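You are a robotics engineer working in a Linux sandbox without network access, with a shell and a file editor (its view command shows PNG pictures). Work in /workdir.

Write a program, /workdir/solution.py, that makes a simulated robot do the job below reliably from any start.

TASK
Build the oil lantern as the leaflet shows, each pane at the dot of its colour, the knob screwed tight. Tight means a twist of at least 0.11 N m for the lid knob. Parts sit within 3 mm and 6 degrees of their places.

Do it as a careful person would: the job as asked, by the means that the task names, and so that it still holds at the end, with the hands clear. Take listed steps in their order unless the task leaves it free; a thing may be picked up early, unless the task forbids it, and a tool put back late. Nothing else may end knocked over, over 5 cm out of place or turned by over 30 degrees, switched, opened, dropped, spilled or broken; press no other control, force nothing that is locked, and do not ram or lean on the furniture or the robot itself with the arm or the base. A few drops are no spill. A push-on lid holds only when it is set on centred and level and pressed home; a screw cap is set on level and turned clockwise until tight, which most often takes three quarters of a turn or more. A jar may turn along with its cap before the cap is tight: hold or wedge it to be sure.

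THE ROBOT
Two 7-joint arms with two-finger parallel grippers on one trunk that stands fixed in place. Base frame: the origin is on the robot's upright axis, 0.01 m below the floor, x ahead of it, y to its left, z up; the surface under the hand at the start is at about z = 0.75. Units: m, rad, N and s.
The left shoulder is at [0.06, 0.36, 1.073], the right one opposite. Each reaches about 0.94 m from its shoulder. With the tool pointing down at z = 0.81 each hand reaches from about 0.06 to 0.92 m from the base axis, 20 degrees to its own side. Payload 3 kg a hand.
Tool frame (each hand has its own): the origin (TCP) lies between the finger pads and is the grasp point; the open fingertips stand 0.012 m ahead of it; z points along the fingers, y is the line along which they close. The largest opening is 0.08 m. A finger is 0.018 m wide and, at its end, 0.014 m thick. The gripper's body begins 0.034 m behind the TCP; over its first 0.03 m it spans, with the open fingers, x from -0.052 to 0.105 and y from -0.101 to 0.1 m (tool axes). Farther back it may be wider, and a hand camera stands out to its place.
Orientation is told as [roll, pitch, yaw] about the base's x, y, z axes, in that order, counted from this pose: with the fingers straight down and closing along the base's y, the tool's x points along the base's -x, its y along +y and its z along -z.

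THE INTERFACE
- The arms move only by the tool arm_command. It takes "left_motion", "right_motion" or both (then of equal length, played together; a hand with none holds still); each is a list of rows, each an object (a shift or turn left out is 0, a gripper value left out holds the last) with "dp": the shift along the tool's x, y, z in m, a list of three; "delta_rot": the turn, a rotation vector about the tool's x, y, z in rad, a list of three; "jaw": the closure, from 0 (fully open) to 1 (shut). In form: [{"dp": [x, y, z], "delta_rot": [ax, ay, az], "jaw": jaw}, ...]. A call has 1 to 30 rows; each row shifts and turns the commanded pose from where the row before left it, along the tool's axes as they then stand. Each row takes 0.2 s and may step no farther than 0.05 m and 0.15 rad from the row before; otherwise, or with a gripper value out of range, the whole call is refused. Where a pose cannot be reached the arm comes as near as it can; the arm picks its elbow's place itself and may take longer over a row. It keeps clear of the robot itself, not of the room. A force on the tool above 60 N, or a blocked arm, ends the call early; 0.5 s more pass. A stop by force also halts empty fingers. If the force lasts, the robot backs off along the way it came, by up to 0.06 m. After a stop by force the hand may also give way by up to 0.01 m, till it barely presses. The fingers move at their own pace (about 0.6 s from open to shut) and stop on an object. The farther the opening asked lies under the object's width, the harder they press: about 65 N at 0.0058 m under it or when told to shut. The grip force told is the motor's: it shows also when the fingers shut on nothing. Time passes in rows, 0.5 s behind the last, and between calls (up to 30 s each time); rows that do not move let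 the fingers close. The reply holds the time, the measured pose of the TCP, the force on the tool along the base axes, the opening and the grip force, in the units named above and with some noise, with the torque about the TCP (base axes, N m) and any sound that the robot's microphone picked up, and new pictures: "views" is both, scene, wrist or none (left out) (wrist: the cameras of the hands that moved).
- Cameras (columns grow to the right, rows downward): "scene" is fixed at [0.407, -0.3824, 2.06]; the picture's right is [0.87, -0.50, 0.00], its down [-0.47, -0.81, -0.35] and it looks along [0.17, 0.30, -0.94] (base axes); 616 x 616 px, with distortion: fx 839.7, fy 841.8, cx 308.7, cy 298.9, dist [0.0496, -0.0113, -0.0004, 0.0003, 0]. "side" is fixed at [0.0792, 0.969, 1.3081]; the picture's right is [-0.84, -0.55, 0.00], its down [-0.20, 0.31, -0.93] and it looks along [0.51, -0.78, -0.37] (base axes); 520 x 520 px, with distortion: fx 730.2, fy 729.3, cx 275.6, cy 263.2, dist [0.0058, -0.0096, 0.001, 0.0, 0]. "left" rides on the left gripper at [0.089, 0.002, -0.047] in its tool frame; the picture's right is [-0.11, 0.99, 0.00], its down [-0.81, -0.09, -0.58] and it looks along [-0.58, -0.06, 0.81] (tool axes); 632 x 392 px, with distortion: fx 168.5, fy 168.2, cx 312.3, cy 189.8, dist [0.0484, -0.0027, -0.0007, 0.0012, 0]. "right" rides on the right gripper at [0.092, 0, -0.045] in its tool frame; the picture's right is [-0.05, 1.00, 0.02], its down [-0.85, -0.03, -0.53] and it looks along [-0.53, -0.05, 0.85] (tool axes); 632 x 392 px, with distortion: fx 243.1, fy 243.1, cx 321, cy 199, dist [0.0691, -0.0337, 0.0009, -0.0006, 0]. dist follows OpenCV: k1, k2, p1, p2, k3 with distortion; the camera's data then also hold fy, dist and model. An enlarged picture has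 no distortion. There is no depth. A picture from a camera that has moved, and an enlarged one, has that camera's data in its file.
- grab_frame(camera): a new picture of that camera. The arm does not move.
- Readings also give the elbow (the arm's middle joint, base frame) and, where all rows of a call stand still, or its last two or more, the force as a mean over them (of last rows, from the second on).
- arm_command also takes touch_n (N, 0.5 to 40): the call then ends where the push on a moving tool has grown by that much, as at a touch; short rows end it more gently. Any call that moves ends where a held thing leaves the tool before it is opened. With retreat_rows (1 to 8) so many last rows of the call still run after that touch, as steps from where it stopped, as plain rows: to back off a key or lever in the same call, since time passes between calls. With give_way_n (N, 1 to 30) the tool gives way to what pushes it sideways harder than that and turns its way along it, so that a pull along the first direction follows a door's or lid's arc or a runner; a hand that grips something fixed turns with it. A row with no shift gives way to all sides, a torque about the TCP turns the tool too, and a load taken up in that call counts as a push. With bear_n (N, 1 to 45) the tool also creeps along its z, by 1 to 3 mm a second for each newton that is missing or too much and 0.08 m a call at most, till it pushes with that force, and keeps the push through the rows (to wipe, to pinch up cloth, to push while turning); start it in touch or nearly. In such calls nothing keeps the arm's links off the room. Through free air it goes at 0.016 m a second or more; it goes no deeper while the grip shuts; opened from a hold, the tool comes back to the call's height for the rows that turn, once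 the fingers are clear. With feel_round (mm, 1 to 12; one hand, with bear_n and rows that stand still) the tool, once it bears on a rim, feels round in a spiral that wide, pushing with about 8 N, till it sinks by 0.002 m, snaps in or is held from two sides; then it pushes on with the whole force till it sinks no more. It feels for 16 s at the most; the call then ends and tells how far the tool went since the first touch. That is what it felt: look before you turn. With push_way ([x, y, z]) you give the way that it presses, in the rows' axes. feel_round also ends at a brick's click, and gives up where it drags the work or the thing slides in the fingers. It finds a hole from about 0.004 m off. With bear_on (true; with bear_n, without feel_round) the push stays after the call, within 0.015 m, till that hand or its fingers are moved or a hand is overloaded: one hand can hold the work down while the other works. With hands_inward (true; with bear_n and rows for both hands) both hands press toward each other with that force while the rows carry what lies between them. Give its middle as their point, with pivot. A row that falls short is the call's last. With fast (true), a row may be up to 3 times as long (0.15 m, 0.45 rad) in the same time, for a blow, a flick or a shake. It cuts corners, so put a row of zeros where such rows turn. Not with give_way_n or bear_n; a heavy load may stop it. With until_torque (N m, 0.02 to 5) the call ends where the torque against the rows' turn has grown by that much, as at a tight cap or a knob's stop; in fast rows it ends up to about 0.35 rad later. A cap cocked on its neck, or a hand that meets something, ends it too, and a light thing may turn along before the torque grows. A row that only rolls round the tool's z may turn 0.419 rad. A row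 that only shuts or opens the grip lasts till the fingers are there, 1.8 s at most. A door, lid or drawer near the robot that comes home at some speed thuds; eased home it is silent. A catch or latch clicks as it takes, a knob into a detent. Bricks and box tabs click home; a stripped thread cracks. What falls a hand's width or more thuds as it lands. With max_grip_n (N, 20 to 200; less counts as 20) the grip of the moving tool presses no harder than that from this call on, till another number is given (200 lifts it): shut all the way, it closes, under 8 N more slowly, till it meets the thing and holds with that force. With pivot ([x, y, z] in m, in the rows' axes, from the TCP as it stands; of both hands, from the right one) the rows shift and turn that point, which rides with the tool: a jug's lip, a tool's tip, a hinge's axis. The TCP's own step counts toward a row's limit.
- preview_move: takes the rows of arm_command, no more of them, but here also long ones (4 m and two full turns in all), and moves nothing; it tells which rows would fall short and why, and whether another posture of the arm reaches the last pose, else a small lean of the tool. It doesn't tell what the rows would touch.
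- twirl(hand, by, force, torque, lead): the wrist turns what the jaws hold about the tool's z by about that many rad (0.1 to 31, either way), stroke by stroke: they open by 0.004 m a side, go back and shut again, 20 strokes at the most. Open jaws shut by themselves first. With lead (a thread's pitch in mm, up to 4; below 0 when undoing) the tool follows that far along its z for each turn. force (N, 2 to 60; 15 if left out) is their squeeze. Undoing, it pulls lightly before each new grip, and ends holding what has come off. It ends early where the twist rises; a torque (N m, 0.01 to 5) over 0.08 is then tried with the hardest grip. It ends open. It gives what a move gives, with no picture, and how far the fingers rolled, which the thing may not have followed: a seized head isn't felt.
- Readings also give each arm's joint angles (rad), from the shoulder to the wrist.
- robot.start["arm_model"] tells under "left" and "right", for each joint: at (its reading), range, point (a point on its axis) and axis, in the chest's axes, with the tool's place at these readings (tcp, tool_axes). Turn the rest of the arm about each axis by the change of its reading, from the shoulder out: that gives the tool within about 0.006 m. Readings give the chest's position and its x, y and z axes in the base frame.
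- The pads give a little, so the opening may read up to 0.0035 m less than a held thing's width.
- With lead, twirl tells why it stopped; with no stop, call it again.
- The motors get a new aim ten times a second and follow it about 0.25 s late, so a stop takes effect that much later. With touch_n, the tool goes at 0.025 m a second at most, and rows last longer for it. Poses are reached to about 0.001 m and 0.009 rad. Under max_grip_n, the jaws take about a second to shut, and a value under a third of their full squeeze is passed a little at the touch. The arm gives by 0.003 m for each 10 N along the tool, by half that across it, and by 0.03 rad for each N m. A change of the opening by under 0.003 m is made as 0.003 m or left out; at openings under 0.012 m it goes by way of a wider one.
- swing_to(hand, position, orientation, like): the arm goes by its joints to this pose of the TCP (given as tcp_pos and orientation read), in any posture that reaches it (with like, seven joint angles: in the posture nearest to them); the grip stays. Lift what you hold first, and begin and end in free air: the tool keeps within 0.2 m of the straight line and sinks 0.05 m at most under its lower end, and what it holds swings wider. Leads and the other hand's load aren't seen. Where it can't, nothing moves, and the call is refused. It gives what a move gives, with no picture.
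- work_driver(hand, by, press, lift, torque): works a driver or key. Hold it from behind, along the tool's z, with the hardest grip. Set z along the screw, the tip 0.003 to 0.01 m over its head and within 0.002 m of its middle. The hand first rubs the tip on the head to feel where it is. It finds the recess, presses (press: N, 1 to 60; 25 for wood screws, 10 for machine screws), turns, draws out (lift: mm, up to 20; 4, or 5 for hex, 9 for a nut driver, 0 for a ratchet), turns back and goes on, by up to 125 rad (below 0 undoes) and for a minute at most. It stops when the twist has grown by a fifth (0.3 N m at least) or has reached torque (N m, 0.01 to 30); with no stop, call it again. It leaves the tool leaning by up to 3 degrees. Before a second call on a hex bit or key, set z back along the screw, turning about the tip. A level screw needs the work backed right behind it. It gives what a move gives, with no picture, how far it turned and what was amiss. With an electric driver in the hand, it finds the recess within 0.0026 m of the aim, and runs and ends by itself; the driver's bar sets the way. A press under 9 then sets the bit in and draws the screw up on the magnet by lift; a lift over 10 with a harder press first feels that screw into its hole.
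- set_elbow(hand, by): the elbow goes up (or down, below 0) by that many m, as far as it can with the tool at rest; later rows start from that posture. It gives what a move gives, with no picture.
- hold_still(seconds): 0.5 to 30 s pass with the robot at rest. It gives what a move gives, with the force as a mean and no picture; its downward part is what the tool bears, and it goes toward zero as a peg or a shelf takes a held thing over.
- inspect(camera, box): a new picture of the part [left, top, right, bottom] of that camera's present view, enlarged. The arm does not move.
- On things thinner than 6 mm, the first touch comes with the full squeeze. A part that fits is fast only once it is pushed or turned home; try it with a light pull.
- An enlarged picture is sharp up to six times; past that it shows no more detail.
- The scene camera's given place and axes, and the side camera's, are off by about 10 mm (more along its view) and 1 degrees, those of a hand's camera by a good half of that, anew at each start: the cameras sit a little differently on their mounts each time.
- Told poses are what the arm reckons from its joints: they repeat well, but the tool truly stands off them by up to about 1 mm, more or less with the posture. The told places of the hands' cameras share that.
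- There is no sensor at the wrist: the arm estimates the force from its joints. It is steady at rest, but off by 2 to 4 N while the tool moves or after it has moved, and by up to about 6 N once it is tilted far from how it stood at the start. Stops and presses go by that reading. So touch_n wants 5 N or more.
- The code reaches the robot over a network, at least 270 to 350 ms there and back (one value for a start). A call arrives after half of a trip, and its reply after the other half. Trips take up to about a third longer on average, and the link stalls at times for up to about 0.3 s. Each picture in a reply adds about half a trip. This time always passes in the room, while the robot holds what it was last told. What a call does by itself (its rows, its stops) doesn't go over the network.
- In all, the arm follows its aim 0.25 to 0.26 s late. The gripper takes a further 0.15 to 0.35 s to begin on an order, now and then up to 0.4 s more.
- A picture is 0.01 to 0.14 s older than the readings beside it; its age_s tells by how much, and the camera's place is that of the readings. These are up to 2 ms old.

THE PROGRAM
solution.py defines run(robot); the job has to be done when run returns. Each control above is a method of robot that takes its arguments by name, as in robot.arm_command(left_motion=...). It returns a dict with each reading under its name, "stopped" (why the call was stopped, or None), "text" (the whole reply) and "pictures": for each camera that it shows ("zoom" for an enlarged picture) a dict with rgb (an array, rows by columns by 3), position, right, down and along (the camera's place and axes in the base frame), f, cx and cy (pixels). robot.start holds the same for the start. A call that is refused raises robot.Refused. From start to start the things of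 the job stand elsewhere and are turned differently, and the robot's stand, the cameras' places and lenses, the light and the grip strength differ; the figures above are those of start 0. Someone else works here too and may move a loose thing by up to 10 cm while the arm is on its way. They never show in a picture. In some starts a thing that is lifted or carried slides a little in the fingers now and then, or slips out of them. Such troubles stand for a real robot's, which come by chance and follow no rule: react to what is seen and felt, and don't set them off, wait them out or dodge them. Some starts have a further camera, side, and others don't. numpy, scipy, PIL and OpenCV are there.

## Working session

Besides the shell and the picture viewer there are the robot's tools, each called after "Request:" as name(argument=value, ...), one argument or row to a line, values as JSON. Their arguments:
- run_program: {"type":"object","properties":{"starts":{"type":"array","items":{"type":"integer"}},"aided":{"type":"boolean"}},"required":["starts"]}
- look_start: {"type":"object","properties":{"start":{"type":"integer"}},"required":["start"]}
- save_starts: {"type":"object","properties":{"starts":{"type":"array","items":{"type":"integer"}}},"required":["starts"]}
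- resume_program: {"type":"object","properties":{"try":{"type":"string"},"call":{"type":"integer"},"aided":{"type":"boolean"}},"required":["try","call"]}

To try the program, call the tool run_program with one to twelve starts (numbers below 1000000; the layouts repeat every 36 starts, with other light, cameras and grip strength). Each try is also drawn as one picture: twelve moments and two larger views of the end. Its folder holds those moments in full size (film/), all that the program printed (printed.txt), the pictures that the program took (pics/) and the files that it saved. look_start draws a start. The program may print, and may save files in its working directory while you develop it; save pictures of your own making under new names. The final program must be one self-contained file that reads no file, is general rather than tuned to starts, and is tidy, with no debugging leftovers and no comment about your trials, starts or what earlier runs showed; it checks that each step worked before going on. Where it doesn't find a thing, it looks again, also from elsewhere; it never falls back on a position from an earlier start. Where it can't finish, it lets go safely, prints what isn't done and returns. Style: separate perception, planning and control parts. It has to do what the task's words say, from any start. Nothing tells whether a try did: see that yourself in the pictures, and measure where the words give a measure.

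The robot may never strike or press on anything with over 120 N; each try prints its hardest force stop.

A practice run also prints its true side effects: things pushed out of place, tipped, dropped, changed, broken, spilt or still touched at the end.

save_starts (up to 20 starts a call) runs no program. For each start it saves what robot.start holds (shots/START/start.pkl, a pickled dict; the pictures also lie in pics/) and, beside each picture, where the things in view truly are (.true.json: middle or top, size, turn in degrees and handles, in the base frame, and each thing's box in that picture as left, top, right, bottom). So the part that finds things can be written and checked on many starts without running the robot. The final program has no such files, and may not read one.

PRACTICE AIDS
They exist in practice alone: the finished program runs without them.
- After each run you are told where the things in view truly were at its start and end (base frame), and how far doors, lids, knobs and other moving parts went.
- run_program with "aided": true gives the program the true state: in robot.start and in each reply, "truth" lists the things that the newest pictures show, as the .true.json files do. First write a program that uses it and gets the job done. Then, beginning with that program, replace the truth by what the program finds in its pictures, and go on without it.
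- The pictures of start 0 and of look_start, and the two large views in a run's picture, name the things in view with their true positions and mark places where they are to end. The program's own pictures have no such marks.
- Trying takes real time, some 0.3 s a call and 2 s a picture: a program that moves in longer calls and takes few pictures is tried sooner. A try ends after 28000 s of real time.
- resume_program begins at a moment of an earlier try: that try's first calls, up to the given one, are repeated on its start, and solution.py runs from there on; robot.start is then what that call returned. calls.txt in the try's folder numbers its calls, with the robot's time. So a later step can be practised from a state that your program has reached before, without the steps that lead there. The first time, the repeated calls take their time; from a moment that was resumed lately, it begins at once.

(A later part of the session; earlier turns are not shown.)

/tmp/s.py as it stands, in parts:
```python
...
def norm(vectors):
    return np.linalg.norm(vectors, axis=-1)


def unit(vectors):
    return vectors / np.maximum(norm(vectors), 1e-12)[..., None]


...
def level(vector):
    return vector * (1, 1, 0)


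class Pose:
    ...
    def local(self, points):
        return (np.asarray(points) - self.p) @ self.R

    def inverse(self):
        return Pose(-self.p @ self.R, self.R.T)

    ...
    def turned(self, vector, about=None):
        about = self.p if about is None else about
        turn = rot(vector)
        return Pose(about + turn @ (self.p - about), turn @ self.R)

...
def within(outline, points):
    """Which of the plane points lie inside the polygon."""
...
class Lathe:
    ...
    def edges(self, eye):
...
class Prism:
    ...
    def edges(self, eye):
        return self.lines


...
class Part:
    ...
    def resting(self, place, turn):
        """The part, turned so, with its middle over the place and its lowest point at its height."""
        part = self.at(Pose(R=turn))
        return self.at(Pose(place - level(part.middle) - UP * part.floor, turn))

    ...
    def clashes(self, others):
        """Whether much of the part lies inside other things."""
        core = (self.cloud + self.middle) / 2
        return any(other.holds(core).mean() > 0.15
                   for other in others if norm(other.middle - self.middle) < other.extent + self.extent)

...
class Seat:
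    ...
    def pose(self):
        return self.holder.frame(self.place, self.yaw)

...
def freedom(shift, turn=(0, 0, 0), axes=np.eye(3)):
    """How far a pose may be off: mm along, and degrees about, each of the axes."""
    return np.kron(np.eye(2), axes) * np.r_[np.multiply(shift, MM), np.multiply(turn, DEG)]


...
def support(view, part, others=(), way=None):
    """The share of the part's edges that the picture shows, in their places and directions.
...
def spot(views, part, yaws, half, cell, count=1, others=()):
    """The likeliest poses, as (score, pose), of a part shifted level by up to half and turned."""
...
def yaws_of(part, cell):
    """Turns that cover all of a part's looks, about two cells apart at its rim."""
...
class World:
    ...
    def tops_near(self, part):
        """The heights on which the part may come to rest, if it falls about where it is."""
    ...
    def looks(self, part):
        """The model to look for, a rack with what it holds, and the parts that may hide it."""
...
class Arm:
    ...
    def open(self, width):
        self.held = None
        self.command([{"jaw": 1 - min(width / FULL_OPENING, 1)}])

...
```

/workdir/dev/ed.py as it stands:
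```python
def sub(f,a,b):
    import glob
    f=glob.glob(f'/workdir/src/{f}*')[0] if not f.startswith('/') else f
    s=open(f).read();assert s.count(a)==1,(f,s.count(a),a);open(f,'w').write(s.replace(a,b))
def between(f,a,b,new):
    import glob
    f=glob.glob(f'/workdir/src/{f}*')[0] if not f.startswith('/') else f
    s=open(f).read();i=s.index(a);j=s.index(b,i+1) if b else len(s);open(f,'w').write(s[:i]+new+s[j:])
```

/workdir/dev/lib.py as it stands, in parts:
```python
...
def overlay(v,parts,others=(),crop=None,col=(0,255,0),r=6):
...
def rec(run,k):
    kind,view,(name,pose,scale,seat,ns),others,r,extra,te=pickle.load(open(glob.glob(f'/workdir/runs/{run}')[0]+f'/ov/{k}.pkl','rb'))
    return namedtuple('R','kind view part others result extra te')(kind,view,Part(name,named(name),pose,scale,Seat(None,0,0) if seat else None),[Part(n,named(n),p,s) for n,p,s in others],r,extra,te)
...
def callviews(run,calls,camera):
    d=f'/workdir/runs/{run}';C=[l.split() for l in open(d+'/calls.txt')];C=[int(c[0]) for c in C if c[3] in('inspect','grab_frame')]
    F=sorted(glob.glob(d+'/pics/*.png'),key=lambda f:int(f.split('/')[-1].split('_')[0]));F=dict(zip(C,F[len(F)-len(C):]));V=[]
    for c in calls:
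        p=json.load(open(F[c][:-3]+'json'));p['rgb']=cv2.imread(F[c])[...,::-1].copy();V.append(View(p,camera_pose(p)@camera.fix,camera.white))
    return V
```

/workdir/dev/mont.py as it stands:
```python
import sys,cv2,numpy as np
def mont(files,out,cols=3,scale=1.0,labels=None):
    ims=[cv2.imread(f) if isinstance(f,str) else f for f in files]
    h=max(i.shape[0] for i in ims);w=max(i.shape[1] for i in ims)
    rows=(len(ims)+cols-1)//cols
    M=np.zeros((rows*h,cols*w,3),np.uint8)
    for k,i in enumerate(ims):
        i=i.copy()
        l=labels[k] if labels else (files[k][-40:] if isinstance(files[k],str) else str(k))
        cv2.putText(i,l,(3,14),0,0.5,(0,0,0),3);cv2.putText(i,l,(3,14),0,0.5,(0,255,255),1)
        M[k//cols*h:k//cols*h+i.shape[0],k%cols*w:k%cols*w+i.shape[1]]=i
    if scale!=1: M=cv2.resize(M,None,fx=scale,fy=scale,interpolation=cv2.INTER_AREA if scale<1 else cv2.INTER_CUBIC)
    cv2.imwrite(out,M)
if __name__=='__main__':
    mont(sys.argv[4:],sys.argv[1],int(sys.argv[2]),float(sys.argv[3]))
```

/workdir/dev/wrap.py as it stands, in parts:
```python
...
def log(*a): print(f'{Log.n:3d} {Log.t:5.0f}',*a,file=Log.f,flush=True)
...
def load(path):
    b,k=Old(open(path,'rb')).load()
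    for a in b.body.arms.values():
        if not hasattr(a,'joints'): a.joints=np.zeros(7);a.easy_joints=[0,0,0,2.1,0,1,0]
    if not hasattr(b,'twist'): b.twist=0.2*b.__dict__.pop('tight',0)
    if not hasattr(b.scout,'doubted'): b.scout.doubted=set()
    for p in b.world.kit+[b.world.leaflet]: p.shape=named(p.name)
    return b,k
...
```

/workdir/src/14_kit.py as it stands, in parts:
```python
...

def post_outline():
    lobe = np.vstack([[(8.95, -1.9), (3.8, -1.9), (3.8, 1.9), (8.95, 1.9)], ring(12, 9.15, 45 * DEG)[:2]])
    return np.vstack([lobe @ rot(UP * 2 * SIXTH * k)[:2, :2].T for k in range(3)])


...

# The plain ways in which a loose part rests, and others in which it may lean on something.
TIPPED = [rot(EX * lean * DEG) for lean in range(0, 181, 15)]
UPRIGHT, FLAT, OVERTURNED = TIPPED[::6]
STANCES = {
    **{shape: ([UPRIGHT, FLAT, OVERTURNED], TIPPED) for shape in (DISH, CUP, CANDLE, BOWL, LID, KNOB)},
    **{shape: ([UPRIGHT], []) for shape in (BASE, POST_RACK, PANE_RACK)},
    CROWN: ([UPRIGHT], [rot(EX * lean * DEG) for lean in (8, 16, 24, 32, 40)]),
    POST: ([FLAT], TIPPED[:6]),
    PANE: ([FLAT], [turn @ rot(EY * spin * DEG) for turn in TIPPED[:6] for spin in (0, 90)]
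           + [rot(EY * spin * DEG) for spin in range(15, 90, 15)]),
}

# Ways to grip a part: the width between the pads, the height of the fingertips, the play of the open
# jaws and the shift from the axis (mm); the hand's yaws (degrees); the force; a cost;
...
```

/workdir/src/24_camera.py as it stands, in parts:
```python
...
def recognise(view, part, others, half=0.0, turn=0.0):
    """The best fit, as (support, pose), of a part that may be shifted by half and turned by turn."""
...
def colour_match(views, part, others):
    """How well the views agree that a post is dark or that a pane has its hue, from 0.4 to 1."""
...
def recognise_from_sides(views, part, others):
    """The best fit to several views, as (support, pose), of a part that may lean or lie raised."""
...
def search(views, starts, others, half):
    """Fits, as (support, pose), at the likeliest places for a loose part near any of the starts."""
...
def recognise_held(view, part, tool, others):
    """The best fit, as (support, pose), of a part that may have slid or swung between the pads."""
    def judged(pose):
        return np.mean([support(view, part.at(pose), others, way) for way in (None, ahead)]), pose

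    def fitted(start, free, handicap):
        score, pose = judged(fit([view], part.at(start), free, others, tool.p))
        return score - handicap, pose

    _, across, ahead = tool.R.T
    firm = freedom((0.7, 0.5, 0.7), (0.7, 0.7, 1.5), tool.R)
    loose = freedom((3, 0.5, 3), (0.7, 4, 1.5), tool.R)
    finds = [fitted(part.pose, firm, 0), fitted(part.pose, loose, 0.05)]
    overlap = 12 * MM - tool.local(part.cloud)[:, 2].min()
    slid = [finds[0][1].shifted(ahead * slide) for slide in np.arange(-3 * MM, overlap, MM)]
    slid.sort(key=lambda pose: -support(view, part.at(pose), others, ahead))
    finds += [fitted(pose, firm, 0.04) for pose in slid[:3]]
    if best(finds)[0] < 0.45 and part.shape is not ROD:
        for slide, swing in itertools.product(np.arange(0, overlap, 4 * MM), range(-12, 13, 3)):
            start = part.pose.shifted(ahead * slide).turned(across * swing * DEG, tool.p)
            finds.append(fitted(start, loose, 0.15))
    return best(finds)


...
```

View /tmp/a.png

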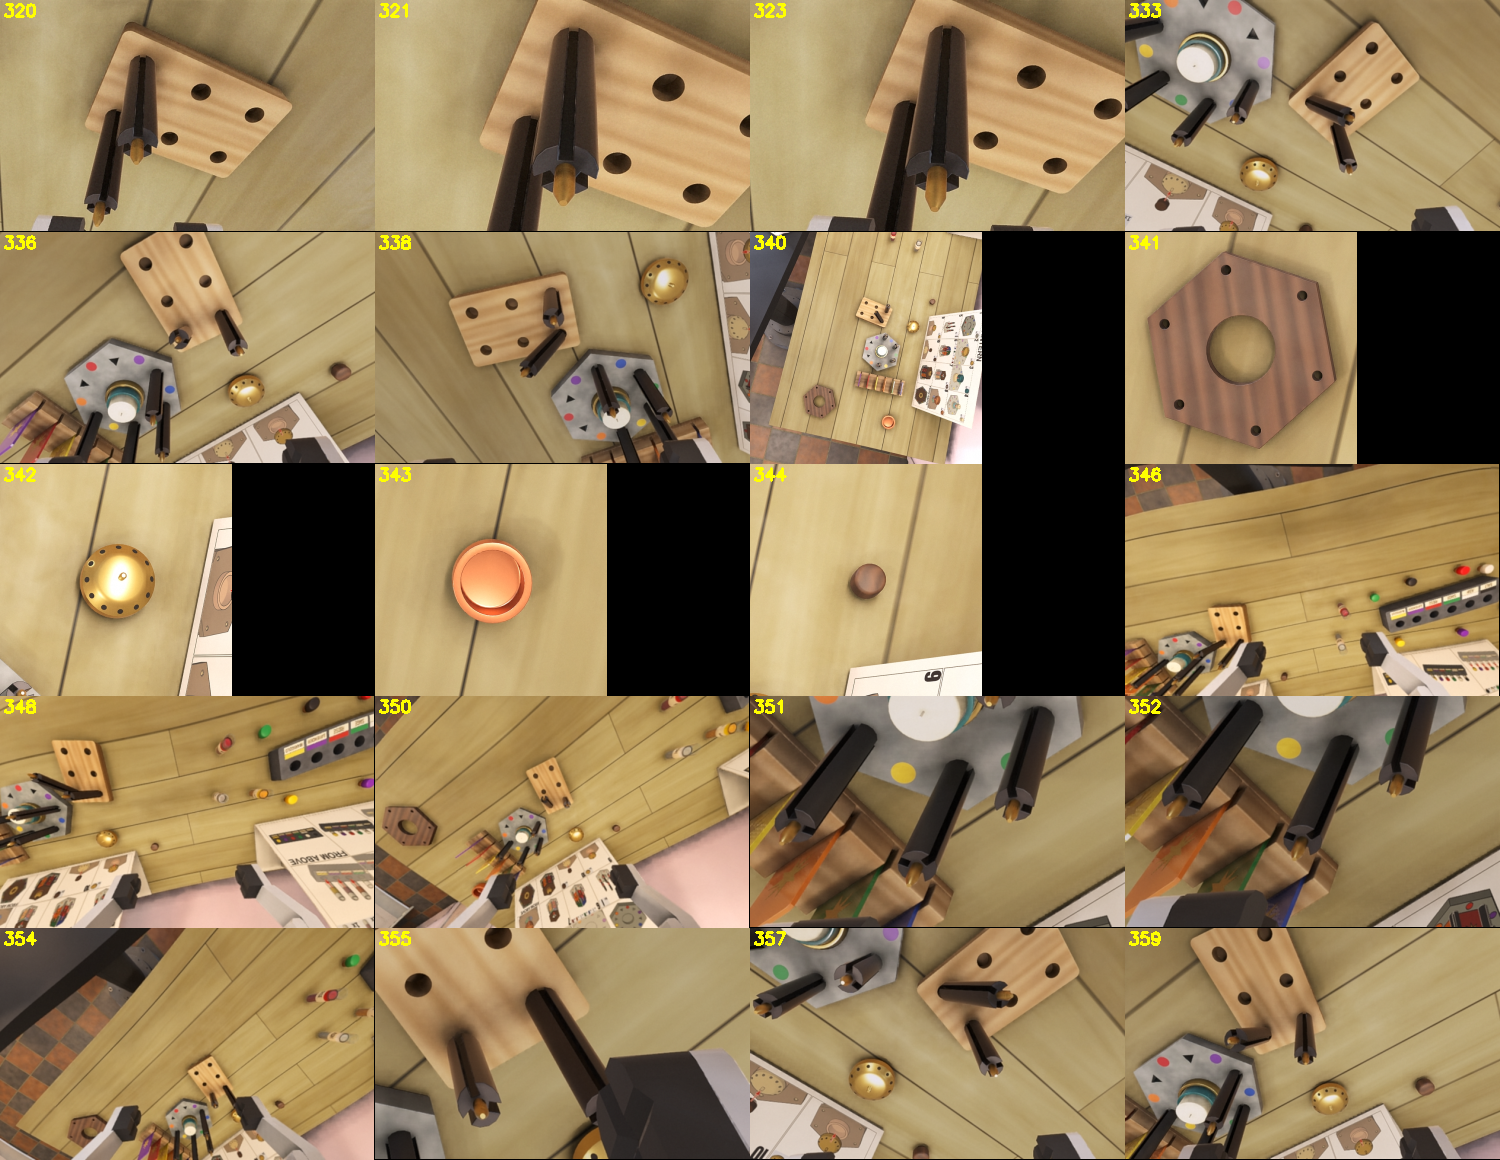

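```bash
cd /workdir/dev; cat > t32.py <<'E'
from lib import *
import wrap as W
b,_=W.load('/workdir/runs/050_start23/snap/321.pkl');w=b.world;cam=b.body.arms['left'].camera
far=callviews('049_start23',[333,336,338],cam)
part=min(w.posts,key=lambda p:norm(p.pose.p-(0.669,0.085,0.751)));slot=part.seat
part.astray=True;part.seat=None;model,others=w.looks(part);place=level(part.middle)
tops=w.tops_near(part);print(np.array(tops)-w.table,slot.pose.p[2]-w.table)
for top in tops+[slot.pose.p[2]-4*MM]:
  for lean in (15,23,30):
    t=time.time();start=model.resting(place+UP*top,rot(EX*lean*DEG));cell=2.5*MM
    F=spot(far,start,yaws_of(start,1.3*cell),0.12,cell,6)
    print(round(top-w.table,3),lean,[(round(s,2),round(norm(level(p.p-slot.pose.p))/MM),model.at(p).clashes(others)) for s,p in F],round(time.time()-t))
    for s,p in F:
        if norm(level(p.p-slot.pose.p))<15*MM:
            s,p=recognise_from_sides(far,model.at(p),others);print('    ',round(s,2),round(p.lean/DEG),colour_match(far,model.at(p),others),[round(support(v,model.at(p),others),2) for v in far],(p.p-slot.pose.p)/MM);q=p
cv2.imwrite('/tmp/a.png',np.hstack([overlay(v,[model.at(q)],others,crop=480) for v in far]))
E
python t32.py
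```

```text
[0.    0.018] 0.0208583577667526
0.0 15 [(0.24, 9, False), (0.23, 119, False), (0.21, 49, True), (0.19, 79, True), (0.18, 117, False), (0.17, 77, False)] 1
     0.2 16 1 [np.float64(0.18), np.float64(0.28), np.float64(0.13)] [-6.85   4.636 -6.085]
0.0 23 [(0.25, 2, False), (0.23, 52, True), (0.19, 76, False), (0.19, 119, False), (0.18, 75, True), (0.17, 127, True)] 1
     0.52 22 1 [np.float64(0.42), np.float64(0.59), np.float64(0.46)] [ 1.254  0.29  -6.006]
0.0 30 [(0.21, 74, False), (0.21, 139, False), (0.19, 45, True), (0.18, 6, False), (0.18, 75, True), (0.18, 117, False)] 1
     0.17 32 1 [np.float64(0.23), np.float64(0.11), np.float64(0.15)] [-0.002 -4.844 -4.489]
0.018 15 [(0.19, 51, True), (0.16, 114, False), (0.15, 116, False), (0.14, 115, False), (0.14, 14, False), (0.14, 74, True)] 1
     0.19 18 1 [np.float64(0.2), np.float64(0.25), np.float64(0.11)] [-10.294   2.098  13.486]
0.018 23 [(0.28, 7, False), (0.19, 51, False), (0.17, 58, False), (0.16, 29, True), (0.16, 20, False), (0.14, 87, False)] 1
     0.59 23 1 [np.float64(0.53), np.float64(0.67), np.float64(0.57)] [-3.378 -0.417  6.318]
0.018 30 [(0.19, 10, False), (0.19, 11, False), (0.17, 43, True), (0.16, 61, True), (0.15, 116, False), (0.15, 35, False)] 2
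     0.27 30 1 [np.float64(0.14), np.float64(0.28), np.float64(0.37)] [ 6.631  7.013 10.392]
     0.33 28 1 [np.float64(0.38), np.float64(0.43), np.float64(0.16)] [ 1.583 -9.11   9.395]
0.017 15 [(0.19, 51, True), (0.17, 35, True), (0.16, 114, False), (0.15, 14, False), (0.15, 116, False), (0.15, 74, True)] 1
     0.17 17 1 [np.float64(0.13), np.float64(0.23), np.float64(0.15)] [-10.698   3.056   8.487]
0.017 23 [(0.31, 7, False), (0.19, 51, False), (0.17, 26, True), (0.16, 20, False), (0.16, 58, False), (0.15, 133, False)] 1
     0.59 23 1 [np.float64(0.52), np.float64(0.67), np.float64(0.58)] [-3.352 -0.377  6.219]
0.017 30 [(0.19, 3, False), (0.17, 45, True), (0.17, 23, False), (0.16, 61, True), (0.15, 116, False), (0.15, 137, False)] 2
     0.24 29 1 [np.float64(0.46), np.float64(0.11), np.float64(0.15)] [-3.039 -1.122  8.359]
```

View /tmp/a.png

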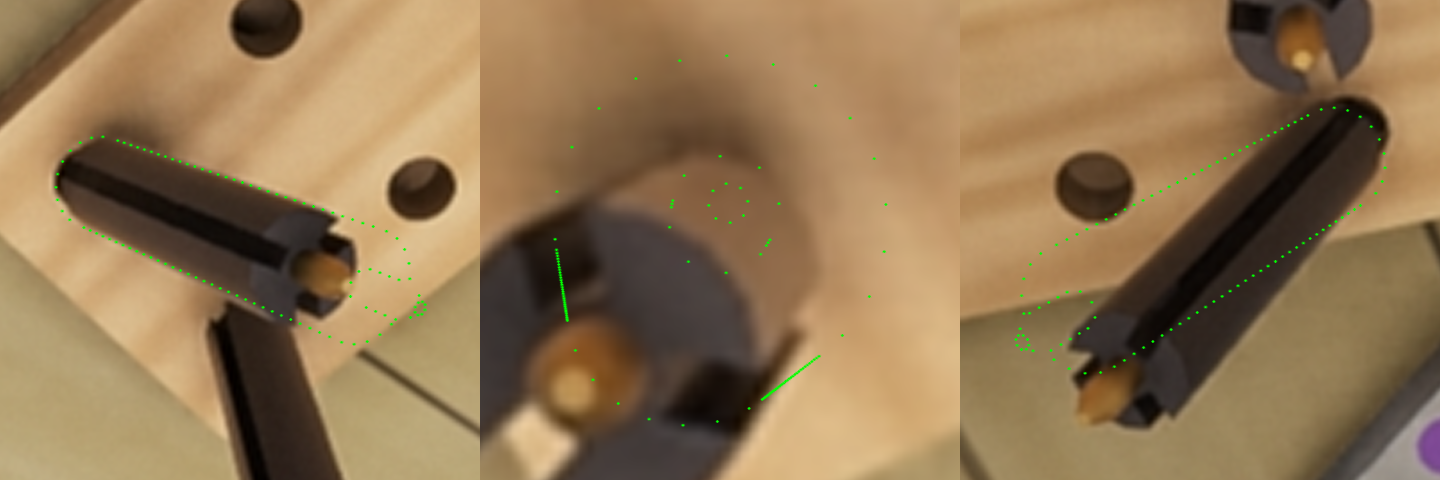

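```bash
cd /workdir/dev; cat ed.py; python - <<'E'
from ed import *
between('14','# The plain ways in which a loose part rests','# Ways to grip a part','''# The plain ways in which a loose part rests, and others in which it may lean on something.
UPRIGHT, FLAT = tipped(0, 90)
STANCES = {
    **{shape: (tipped(0, 90, 147 if shape is LID else 180), tipped(*range(0, 181, 15)))
       for shape in (DISH, CUP, CANDLE, BOWL, LID, KNOB)},
    **{shape: ([UPRIGHT], []) for shape in (BASE, POST_RACK, PANE_RACK)},
    CROWN: ([UPRIGHT], tipped(8, 16, 24, 32, 40)),
    POST: ([FLAT], tipped(*range(0, 90, 5))),
    PANE: ([FLAT], [turn @ rot(EY * spin * DEG) for turn in tipped(*range(0, 90, 9)) for spin in (0, 90)]
           + [rot(EY * spin * DEG) for spin in range(15, 90, 15)]),
}

''')
sub('14','def post_outline():','''def tipped(*leans):
    return [rot(EX * lean * DEG) for lean in leans]


def post_outline():''')
sub('24','''    _, across, ahead = tool.R.T
    firm = freedom((0.7, 0.5, 0.7), (0.7, 0.7, 1.5), tool.R)
    loose = freedom((3, 0.5, 3), (0.7, 4, 1.5), tool.R)
''','''    _, across, ahead = tool.R.T
    face, twist = part.pose.R[:, 1] * np.sign(part.pose.R[:, 1] @ across), 1.5
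    if part.shape is PANE and face @ across > 0.9:
        # A pane that is held by its faces lies flat against the pads.
        part, twist = part.at(part.pose.turned(np.cross(face, across), tool.p)), 0.2
    firm = freedom((0.7, 0.5, 0.7), (0.7, 0.7, twist), tool.R)
    loose = freedom((3, 0.5, 3), (0.7, 4, twist), tool.R)
''')
E
grep -n "TIPPED\|OVERTURNED" ../src/* *.py | head; cat > t30.py <<'E'
import re
from lib import *
for d in sorted(glob.glob('/workdir/runs/0[45][06]*')):
    try: lines=open(d+'/log.txt').read().split('\n')
    except: continue
    out=[];n=0;w=9
    for l in lines:
        m=re.search(r'shut (.*) ([\d.]+)$',l)
        if m: w=float(m.group(2));n=0
        m=re.search(r'#(\d+) held .*pane',l)
        if m and w<5:
            n+=1
            if n<=2:
                R=rec(d.split('/')[-1],m.group(1));tool=R.extra['tool']
                if n==2: R.part.pose=tool@g
                s,p=recognise_held(R.view,R.part,tool,R.others);g=tool.inverse()@p
                y=tool.R.T@p.R[:,1];sg=np.sign(y[1]);y*=sg
                if n==2: out.append(f"{y[0]/DEG:+.1f}/{y[2]/DEG:+.1f}/{p.local(tool.p)[1]*sg/MM:+.1f}({s-R.result[0]:+.2f})")
    print(d[-12:],*out)
E
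python t30.py
```

```text
def sub(f,a,b):
    import glob
    f=glob.glob(f'/workdir/src/{f}*')[0] if not f.startswith('/') else f
    s=open(f).read();assert s.count(a)==1,(f,s.count(a),a);open(f,'w').write(s.replace(a,b))
def between(f,a,b,new):
    import glob
    f=glob.glob(f'/workdir/src/{f}*')[0] if not f.startswith('/') else f
    s=open(f).read();i=s.index(a);j=s.index(b,i+1) if b else len(s);open(f,'w').write(s[:i]+new+s[j:])
e45.py:9:sub('14','''    PANE: ([FLAT], TIPPED[:6] + [turn @ rot(EY * np.pi / 2) for turn in TIPPED[:6]]),''',
e45.py:10:'''    PANE: ([FLAT], [turn @ rot(EY * spin * DEG) for turn in TIPPED[:6] for spin in (0, 90)]
solution_049.py:477:TIPPED = [rot(EX * lean * DEG) for lean in range(0, 181, 15)]
solution_049.py:478:UPRIGHT, FLAT, OVERTURNED = TIPPED[::6]
solution_049.py:480:    **{shape: ([UPRIGHT, FLAT, OVERTURNED], TIPPED) for shape in (DISH, CUP, CANDLE, BOWL, LID, KNOB)},
solution_049.py:483:    POST: ([FLAT], TIPPED[:6]),
solution_049.py:484:    PANE: ([FLAT], [turn @ rot(EY * spin * DEG) for turn in TIPPED[:6] for spin in (0, 90)]
t31.py:8:starts=[model.resting(place+UP*w.table,turn) for turn in TIPPED[8:12]]
/040_start75
046_start144 +0.0/-0.2/+0.1(-0.01) -0.0/+0.6/+0.1(-0.02) -0.0/-0.3/+0.2(-0.03) -0.0/-0.2/+0.2(+0.01) +0.0/-0.3/+0.1(-0.00) +0.0/-0.2/+0.1(-0.02) +0.0/-0.1/-0.0(-0.05) +0.0/-0.1/-0.1(-0.07) +0.0/-0.3/+0.3(-0.01)
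046_start145 +0.0/+0.1/-0.2(-0.00) +0.0/-0.0/-0.1(-0.00) +0.0/+0.0/-0.1(-0.00) +0.0/-0.0/-0.2(+0.00) +0.0/+0.0/-0.0(-0.00) +0.0/-0.0/-0.1(+0.01)
046_start147 +0.0/-0.1/+0.0(+0.00) +0.0/+0.1/-0.1(-0.01) +0.0/-0.1/-0.0(-0.01) +0.0/-0.1/+0.0(+0.00) +0.0/-0.0/+0.0(-0.01) +0.0/-0.0/-0.1(+0.00)
046_start148 -0.0/-0.2/-0.1(+0.01) -0.0/-0.2/-0.1(-0.02) -0.0/+0.0/-0.2(+0.00) -0.0/-0.1/-0.2(-0.01) +0.0/+0.0/-0.2(+0.00) -0.0/-0.1/-0.2(-0.01)
046_start151 +0.0/-0.1/-0.1(+0.01) +0.0/-0.2/+0.0(+0.04) -0.0/-0.1/-0.2(-0.00) +0.0/-0.1/-0.1(-0.00) -0.0/-0.1/-0.2(-0.00) -0.0/-0.1/-0.1(-0.01)
046_start153 -0.0/+0.0/-0.2(-0.02) -0.0/+0.0/-0.3(+0.00) -0.0/+0.1/-0.2(-0.02) +0.0/-0.0/+0.2(+0.00) -0.0/-0.1/-0.2(-0.00) +0.0/+0.0/-0.0(+0.06)
046_start154 -0.0/+0.0/-0.0(+0.02) +0.0/-0.0/+0.0(+0.01) +0.0/-0.0/+0.0(+0.01) +0.0/+0.1/-0.0(+0.00) +0.0/+0.0/+0.0(+0.00) +0.0/+0.1/+0.1(+0.00)
046_start155 +0.0/+0.0/-0.7(+0.00) +0.0/+0.0/-0.7(+0.00) -0.0/-0.0/-0.7(+0.00) +0.0/-0.1/+0.2(+0.00) +0.0/+0.0/-0.7(-0.02) -0.0/-0.1/-0.7(+0.01)
046_start156 -0.0/-0.1/-0.6(+0.00) -0.0/+0.0/+0.0(-0.02) +0.0/+0.1/-0.2(-0.01) +0.0/+0.1/-0.2(-0.00) -0.0/-0.2/-0.6(+0.04) -0.0/+0.2/-0.3(-0.01)
046_start158 +0.0/+0.0/-0.6(+0.00) -0.0/+0.0/-0.6(-0.00) -0.0/+0.0/-0.6(-0.00) -0.0/+0.1/-0.6(+0.01) -0.0/+0.0/-0.6(-0.00) -0.0/+0.0/-0.6(-0.00)
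046_start162 -0.0/-0.1/-0.0(-0.00) +0.0/+0.1/-0.1(+0.00) -0.0/+0.0/-0.1(-0.01) +0.0/+0.0/-0.1(-0.00) -0.0/-0.0/-0.1(-0.00) -0.0/-0.0/-0.1(-0.00)
046_start163 -0.0/+0.0/-0.3(+0.00) +0.0/-0.1/-0.2(-0.00) -0.0/-0.1/-0.2(+0.01) +0.0/+0.1/+0.1(-0.00) -0.0/-0.1/-0.2(-0.00) +0.0/-0.0/-0.2(-0.00)
/050_start20 +0.0/+0.1/-0.1(+0.01) +0.0/+0.0/-0.1(-0.01) +0.0/-0.4/-0.3(-0.02) +0.0/-0.3/-0.2(-0.09) -0.0/-0.1/-0.4(-0.01) -0.0/+0.1/-0.1(-0.01)
/050_start23 +0.0/-0.1/+0.1(-0.01) +0.0/-0.1/+0.1(+0.04) -0.0/-0.1/+0.1(+0.02) +0.0/-0.1/+0.1(-0.04) +0.0/-0.0/+0.1(+0.00) +0.0/-0.2/+0.1(-0.00)
/050_start56 +0.0/-0.0/-0.0(-0.02) -0.0/-0.0/-0.0(-0.00) +0.0/-0.1/+0.0(-0.01) +0.0/-0.0/+0.0(+0.01) -0.0/-0.2/-0.1(+0.01) -0.0/+0.1/+0.0(+0.01)
/050_start57 -0.0/+0.1/-0.2(+0.01) -0.0/-0.2/-0.2(-0.17) +0.0/+0.1/-0.2(+0.00) -0.0/+0.0/-0.4(+0.01) -0.0/+0.1/-0.2(-0.00) -0.0/+0.1/-0.4(-0.01) -0.0/-0.0/-0.4(+0.00)
/050_start58 -0.0/+0.0/+0.1(-0.01) -0.0/-0.0/+0.1(-0.02) -0.0/-0.1/+0.3(-0.00) -0.0/+0.1/+0.1(+0.00) -0.0/-0.1/-0.0(-0.02) -0.0/-0.0/-0.0(-0.02)
/050_start59 -0.0/-0.0/-0.1(-0.03) -0.0/+0.0/-0.1(-0.04) -0.0/-0.1/-0.0(-0.02) -0.0/-0.1/+0.0(-0.00) -0.0/-0.0/-0.1(-0.00) +0.0/+0.2/-0.3(+0.08)
```

```bash
cd /workdir; tail -42 runs/050_start59/log.txt | cut -c1-200; grep -n "wring" runs/050_start20/log.txt | tail -12 | cut -c1-330; grep "   !" runs/050_start20/log.txt | tail -8 | cut -c1-250
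```

```text
659  1278    shut knob 22.4
662  1286    wring 4.6 {'bear_n': 15} [ 0.718 -0.043  0.894] -0.2
665  1293    wring -4.6 {} [ 0.718 -0.042  0.892] -0.15
666  1293   #245 see lid 0.93 d[ 0.4  0.7 -0.2] r[ 0.   0.  -0.4]  0.1s
667  1293   #246 see knob 0.85 d[ 0.3  0.  -0.4] r[ 0. -0. -0.]  0.1s
668  1295    settle [ 0.1  0.6 -0.5] [ 0.1  0.  -0.5]
669  1297    shut knob 22.1
672  1305    wring 4.6 {'bear_n': 15} [ 0.719 -0.041  0.894] -0.04
675  1311    wring -4.6 {} [ 0.72  -0.042  0.893] -0.17
676  1311   #247 see lid 0.93 d[ 1.4 -0.8  0.2] r[ 0.1 -0.  -0.2]  0.1s
677  1311   #248 see knob 0.86 d[ 0.   0.4 -0.5] r[ 0.  -0.1  0. ]  0.1s
679  1315    settle [-0.2  0.1 -0.2] [-0.1  0.3 -0.2]
680  1317    shut knob 22.0
683  1325    wring 4.6 {'bear_n': 15} [ 0.72  -0.042  0.895] 0.16
686  1332    wring -4.6 {} [ 0.721 -0.043  0.893] -0.05
687  1332   #249 see lid 0.92 d[ 0.5  0.7 -0.1] r[-0.1  0.2 13.2]  0.1s
688  1332   #250 see knob 0.84 d[ 0.2 -0.4 -0.5] r[ 0.  -0.1 -0. ]  0.1s
689  1334    settle [ 0.2 -0.  -0.5] [-0.1 -0.2 -0.7]
690  1336    shut knob 22.0
693  1344    wring 4.6 {'bear_n': 15} [ 0.721 -0.042  0.893] 0.1
696  1351    wring -4.6 {} [ 0.722 -0.041  0.892] -0.04
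697  1351   #251 see lid 0.93 d[-0.2 -0.4  0.2] r[-0.1  0.1  7.1]  0.1s
698  1351   #252 see knob 0.87 d[-0.2 -0.4 -0.1] r[ 0.  -0.1  0. ]  0.1s
701  1356    settle [-0.4 -0.5 -0.5] [ 0.  -0.4  0.2]
702  1357    shut knob 22.4
705  1365    wring 4.6 {'bear_n': 15} [ 0.721 -0.043  0.894] 0.05
708  1372    wring -4.6 {} [ 0.721 -0.042  0.893] 0.05
709  1372   #253 see lid 0.94 d[ 0.7 -0.3  0.2] r[-0.   0.   6.5]  0.2s
710  1372   #254 see knob 0.89 d[-0.1  0.1 -0.3] r[ 0.  -0.1 -0. ]  0.1s
711  1374    settle [-0.2 -0.5 -1.2] [-0.1  0.1 -0.5]
712  1376    shut knob 22.4
715  1382    wring 2.3 {'bear_n': 30} [ 0.721 -0.043  0.893] 0.15
0.12 0.07 0.11 0.11 0.2 0.12 0.27 0.07 0.03 0.2 0.22 0.26 0.08 0.12 0.19 0.14 0.24 0.26 0.32 0.25 738  1410    wring -1.2 {} [ 0.722 -0.043  0.888] -0.15
-0.01 -0.1 -0.1 0.01 0.0 -0.09 0.03 0.04 0.02 0.06 0.02 0.05 0.04 -0.16 -0.13 -0.04 -0.03 0.04 0.12 -0.04 759  1436    wring -3.5 {} [ 0.721 -0.043  0.888] 0.02
759  1436 ---
761  1442   #255 see base 0.71 d[-0.   0.2 -0. ] r[-0.  0.  0.]  0.1s
762  1442   #256 see lid 0.85 d[-3.2 -0.7 -0.3] r[-0.1  0.1  8.1]  0.1s
763  1442   #257 see knob 0.92 d[-1.1 -1.1 -0.2] r[0. 0. 0.]  0.1s
765  1452    elbow [-0.122, -0.2909, 1.3351]
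766  1453    elbow [-0.122, -0.2909, 1.3351]
766  1453 END
766  1453 real 1942 cpu 82
591:761  1417    wring -4.6 {} [0.766 0.005 0.906] -0.19
596:770  1430    wring 4.6 {'bear_n': 15} [0.764 0.006 0.907] 0.16
597:773  1437    wring -4.6 {} [0.765 0.006 0.905] -0.15
602:782  1450    wring 2.3 {'bear_n': 30} [0.764 0.006 0.907] 0.14
603:0.05 0.09 -0.05 -0.17 0.0 -0.1 0.07 0.16 0.19 0.06 0.2 -0.02 0.09 0.11 0.01 0.04 0.24 0.1 0.15 0.19 805  1477    wring -1.2 {} [0.764 0.005 0.903] -0.13
604:-0.03 -0.03 -0.21 -0.03 -0.15 -0.19 -0.06 -0.19 -0.05 -0.19 -0.06 -0.07 0.06 0.0 -0.01 -0.09 -0.17 -0.09 -0.04 0.1 826  1502    wring -3.5 {} [0.764 0.005 0.904] -0.11
609:835  1514    wring 2.3 {'bear_n': 37} [0.766 0.004 0.906] 0.15
610:0.19 0.19 0.04 0.14 0.01 0.11 0.04 -0.03 -0.02 -0.14 0.05 0.2 0.27 0.13 0.05 0.05 0.14 -0.04 0.04 0.34 858  1541    wring -1.2 {} [0.764 0.004 0.9  ] -0.04
611:-0.04 -0.01 0.01 -0.19 -0.12 0.08 -0.03 -0.08 -0.01 -0.08 -0.21 -0.11 0.04 -0.05 -0.21 -0.15 -0.02 -0.05 -0.17 0.06 879  1566    wring -3.5 {} [0.765 0.005 0.9  ] -0.09
616:886  1576    wring 2.3 {'bear_n': 45} [0.766 0.004 0.906] 0.37
617:0.12 0.05 0.2 0.2 0.11 0.06 0.4 0.27 0.36 0.06 0.12 0.01 0.24 0.19 0.35 0.14 0.15 0.12 0.23 0.2 909  1603    wring -1.2 {} [0.764 0.003 0.899] -0.29
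618:-0.11 -0.1 0.06 -0.17 -0.05 -0.05 -0.13 -0.07 -0.27 -0.13 -0.09 0.0 -0.07 -0.16 0.08 -0.1 -0.07 0.04 -0.09 -0.06 930  1628    wring -3.5 {} [0.764 0.004 0.898] -0.18
450   872    ! right [0.7686, -0.046, 0.8384] [0.3, -0.4, 2.3] 0.0031 stopped in row 8 (right hand): touch
473   916    ! right [0.8128, -0.0237, 0.8391] [-0.8, 0.9, 2.5] 0.0031 stopped in row 8 (right hand): touch
499   960    ! right [0.768, 0.0567, 0.8389] [-0.5, 1.4, 2.7] 0.0031 stopped in row 8 (right hand): touch
529  1019    ! left [0.8118, 0.0331, 0.8486] [-0.6, -0.6, 3.3] 0.002 stopped in row 8 (left hand): touch
580  1109    ! right [0.7251, -0.0214, 0.9211] [1.2, 0.6, 4.2] 0.0031 stopped in row 11 (right hand): touch
585  1117    ! right [0.7246, -0.021, 0.9212] [0.4, 0.5, 2.9] 0.0031 stopped in row 12 (right hand): touch
591  1130    ! right [0.7254, -0.0225, 0.8388] [-0.1, -1.5, 1.5] 0.0031 stopped in row 8 (right hand): touch
692  1297    ! left [0.7679, 0.008, 0.9107] [1.2, -0.3, 2.7] 0.0228 stopped in row 8 (left hand): touch
```

```bash
cd /workdir/dev; cat > t33.py <<'E'
from lib import *
ims=[]
for k in (159,161,179):
    R=rec('050_start57',k);tool=R.extra['tool']
    if k>159: R.part.pose=tool@g
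    s,p=recognise_held(R.view,R.part,tool,R.others);g=tool.inverse()@p;print(s,R.result[0],(p.p-R.result[1].p)/MM,R.te)
    for q in (R.result[1],p):
        im=overlay(R.view,[R.part.at(q)],R.others,crop=1100,r=9);ims.append(im[100:1000,425:675])
cv2.imwrite('/tmp/a.png',np.hstack(ims))
E
python t33.py
```

```text
0.23403490980946992 0.7050426427639276 [ 1.877  1.958 -3.551] true[-0.5 -0.8  0.3]
0.5964208802340998 0.7691669933263268 [ 1.624  2.285 -0.475] true[ 0.1 -0.5  0.6]
0.5834566877332029 0.640094524522989 [-1.588 -0.089  0.242] true[ 1.3  0.4 -0.7]
```

View /tmp/a.png

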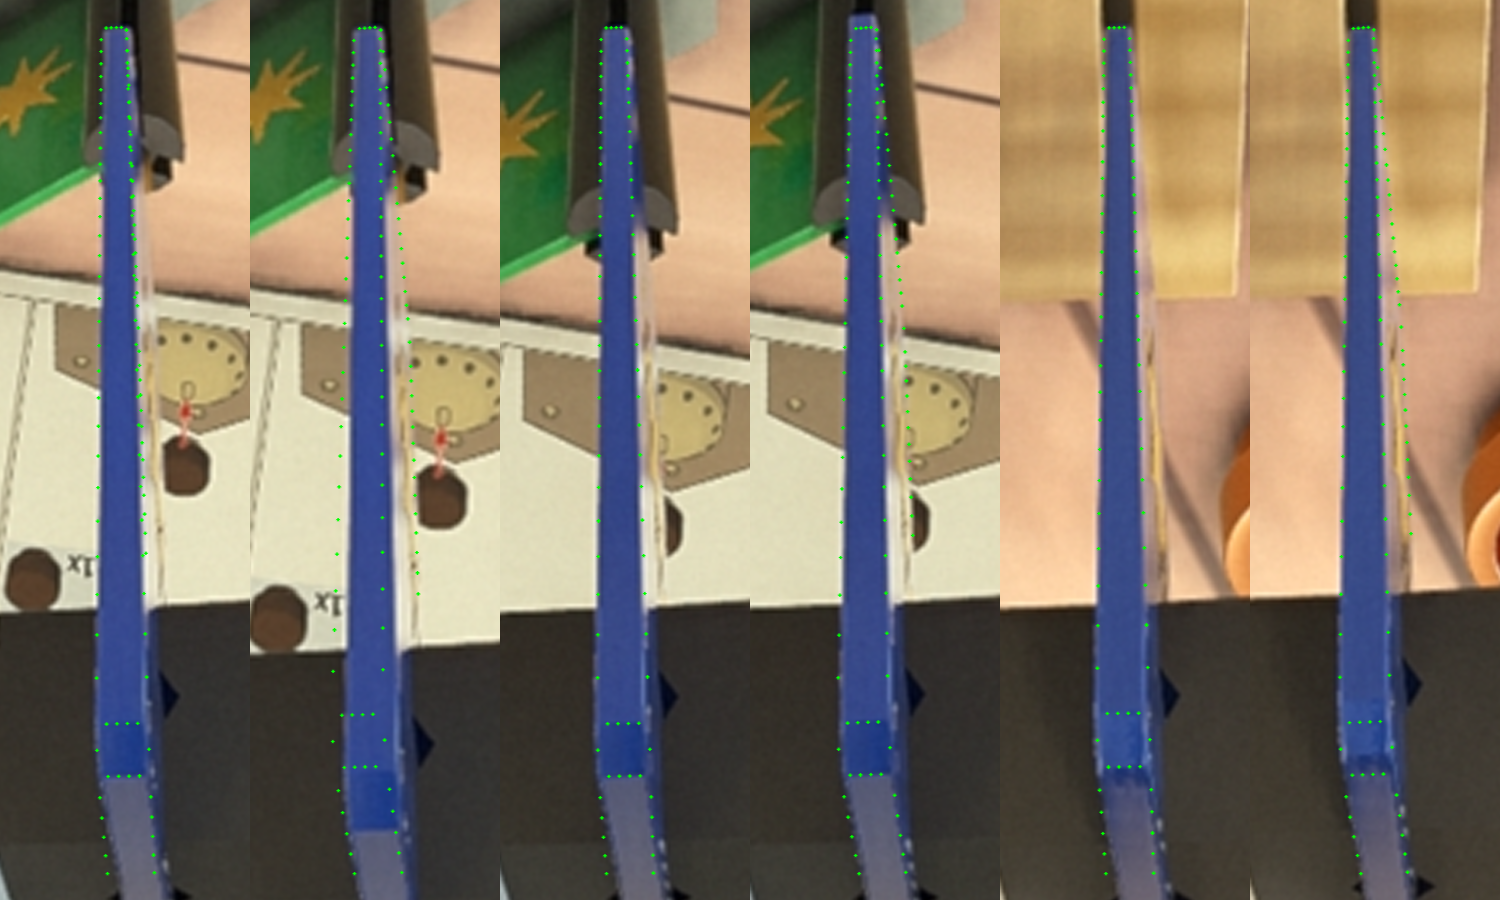

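```bash
cd /workdir; sed -n 136,220p src/10_geometry*
```

```text
        return within(self.profile, np.stack([norm(points[..., :2]) + 1e-6, points[..., 2]], -1))

    def edges(self, eye):
        eye, edges, slopes = eye - self.at, [], np.diff(self.profile, axis=0)
        for i, rim in self.rims.items():
            if i in self.smooth:
                sight = eye - rim[:, :3]
                outward = (sight * unit(level(rim[:, :3]))).sum(1)
                before, after = (dz * outward - dr * sight[:, 2] for dr, dz in slopes[i - 1:i + 1])
                rim = rim[before * after < 0]
            edges.append(rim)
        for (r, z), (dr, dz) in zip(self.profile, slopes):
            cosine = (r + dr * (eye[2] - z) / max(dz, 1e-6)) / max(norm(eye[:2]), 1e-6)
            if dz > self.step and abs(cosine) < 1:
                for way in heading(bearing(eye) + np.array([-1, 1]) * np.arccos(cosine)):
                    foot = way * r + UP * z
                    edges.append(line_edge(foot, foot + way * dr + UP * dz, self.step))
        return np.vstack(edges) + np.r_[self.at, 0, 0, 0]


class Prism:
    """A polygon in the first two axes of order, drawn out from low to high along the third."""

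    def __init__(self, outline, low, high, step, side_step=None, order=(0, 1, 2)):
        self.outline, self.low, self.high = np.array(outline, float), low, high
        self.order = list(order)
        foot, top = at_height(self.outline, low), at_height(self.outline, high)
        lines = [loop_edge(foot, step), loop_edge(top, step)]
        lines += [line_edge(a, b, side_step or step) for a, b in zip(foot, top)]
        back = np.argsort(order)
        self.lines = np.vstack(lines)[:, np.r_[back, back + 3]]
        self.points = np.vstack([self.lines[:, :3], foot[:, back], top[:, back]])

    def holds(self, points):
        points = points[..., self.order]
        inside = (points[..., 2] > self.low) & (points[..., 2] < self.high)
        inside[inside] = within(self.outline, points[inside])
        return inside

    def edges(self, eye):
        return self.lines
```

```bash
cd /workdir/dev; python - <<'E'
from ed import *
sub('10','''    def edges(self, eye):
        return self.lines
''','''    def edges(self, eye):
        """The edges, without the far ones of an end face that is seen at a grazing angle."""
        eye, points = eye[self.order], self.lines[:, self.order[:2]]
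        if max(self.low - eye[2], eye[2] - self.high) > 0.08 * norm(eye):
            return self.lines
        return self.lines[~within(self.outline, points + 0.1 * unit(eye[:2] - points))]
''')
E
python t33.py; cat > t34.py <<'E'
import re
from lib import *
import wrap
rows={'held':[],'see':[]}
for d in sorted(glob.glob('/workdir/runs/050*')):
    n=0
    for l in open(d+'/log.txt'):
        if 'shut' in l: n=0
        m=re.search(r'#(\d+) (held|see) \w+ pane .*true',l)
        if m:
            n+=1
            if m.group(2)=='held' and n>2: continue
            R=rec(d.split('/')[-1],m.group(1));e=np.array(R.te[5:-1].split(),float);true=R.part.at(R.result[1]).middle-e*MM
            if m.group(2)=='held':
                tool=R.extra['tool']
                if n==2: R.part.pose=tool@g
                s,p=recognise_held(R.view,R.part,tool,R.others);g=tool.inverse()@p
            else:
                if R.part.seat and R.part.pose.p[2]<min(o.pose.p[2] for o in R.others)+0.01: R.part.seat.play=5*DEG
                s,p=recognise(R.view,R.part,R.others,*R.extra['args'])
            loc=lambda v:v@p.R
            rows[m.group(2)].append((R.result[0],s,*abs(loc(e)),*abs(loc(R.part.at(p).middle-true)/MM)))
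            if abs(s-R.result[0])>0.12 or norm(p.p-R.result[1].p)>0.8*MM: print(d[-2:],m.group(1),m.group(2),np.round(rows[m.group(2)][-1],2),(p.p-R.result[1].p)@p.R/MM)
for k,v in rows.items(): print(k,len(v),'\n',np.percentile(v,[2,50,90,100],axis=0))
E
python t34.py
```

```text
0.16892874217190787 0.7050426427639276 [ 1.947  1.749 -3.506] true[-0.5 -0.8  0.3]
0.6321953319889447 0.7691669933263268 [ 1.728  2.278 -0.428] true[ 0.1 -0.5  0.6]
0.6375413423289475 0.640094524522989 [-1.709 -0.09  -0.544] true[ 1.3  0.4 -0.7]
20 176 see [0.39 0.57 0.91 0.16 0.7  0.91 0.16 0.7 ] [ 0.001  0.001 -0.   ]
20 188 see [0.75 0.9  1.38 0.38 0.6  1.37 0.4  0.6 ] [0.019 0.018 0.004]
20 207 see [0.75 0.84 3.72 0.21 0.31 0.65 0.07 0.36] [-4.537 -0.264 -0.058]
56 183 see [0.52 0.76 1.2  0.1  0.9  1.2  0.1  0.9 ] [0. 0. 0.]
56 196 see [0.58 0.71 0.88 1.1  0.2  0.87 1.1  0.2 ] [0.012 0.004 0.004]
57 159 held [0.71 0.17 0.7  0.62 0.31 1.15 0.04 3.22] [ 2.327  1.109 -3.535]
57 161 held [0.77 0.63 0.06 0.5  0.61 1.89 0.73 0.14] [ 2.365  1.596 -0.467]
57 323 see [0.83 0.82 0.36 0.35 0.   1.62 0.3  0.05] [ 1.961 -0.018 -0.05 ]
59 194 held [0.66 0.5  0.12 0.91 0.01 0.07 0.32 0.12] [-0.046  0.966 -0.132]
held 82 
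 [[0.544 0.491 0.022 0.017 0.001 0.022 0.004 0.004]
 [0.676 0.696 0.311 0.288 0.308 0.304 0.25  0.314]
 [0.769 0.771 0.935 0.675 0.899 1.128 0.629 0.905]
 [0.886 0.886 4.474 1.63  1.785 4.45  1.63  3.219]]
see 126 
 [[0.595 0.714 0.029 0.015 0.    0.019 0.031 0.003]
 [0.861 0.868 0.375 0.266 0.5   0.386 0.27  0.501]
 [0.916 0.917 0.904 0.628 0.999 0.874 0.668 0.993]
 [0.969 0.969 3.715 1.227 1.499 1.642 1.151 1.501]]
```

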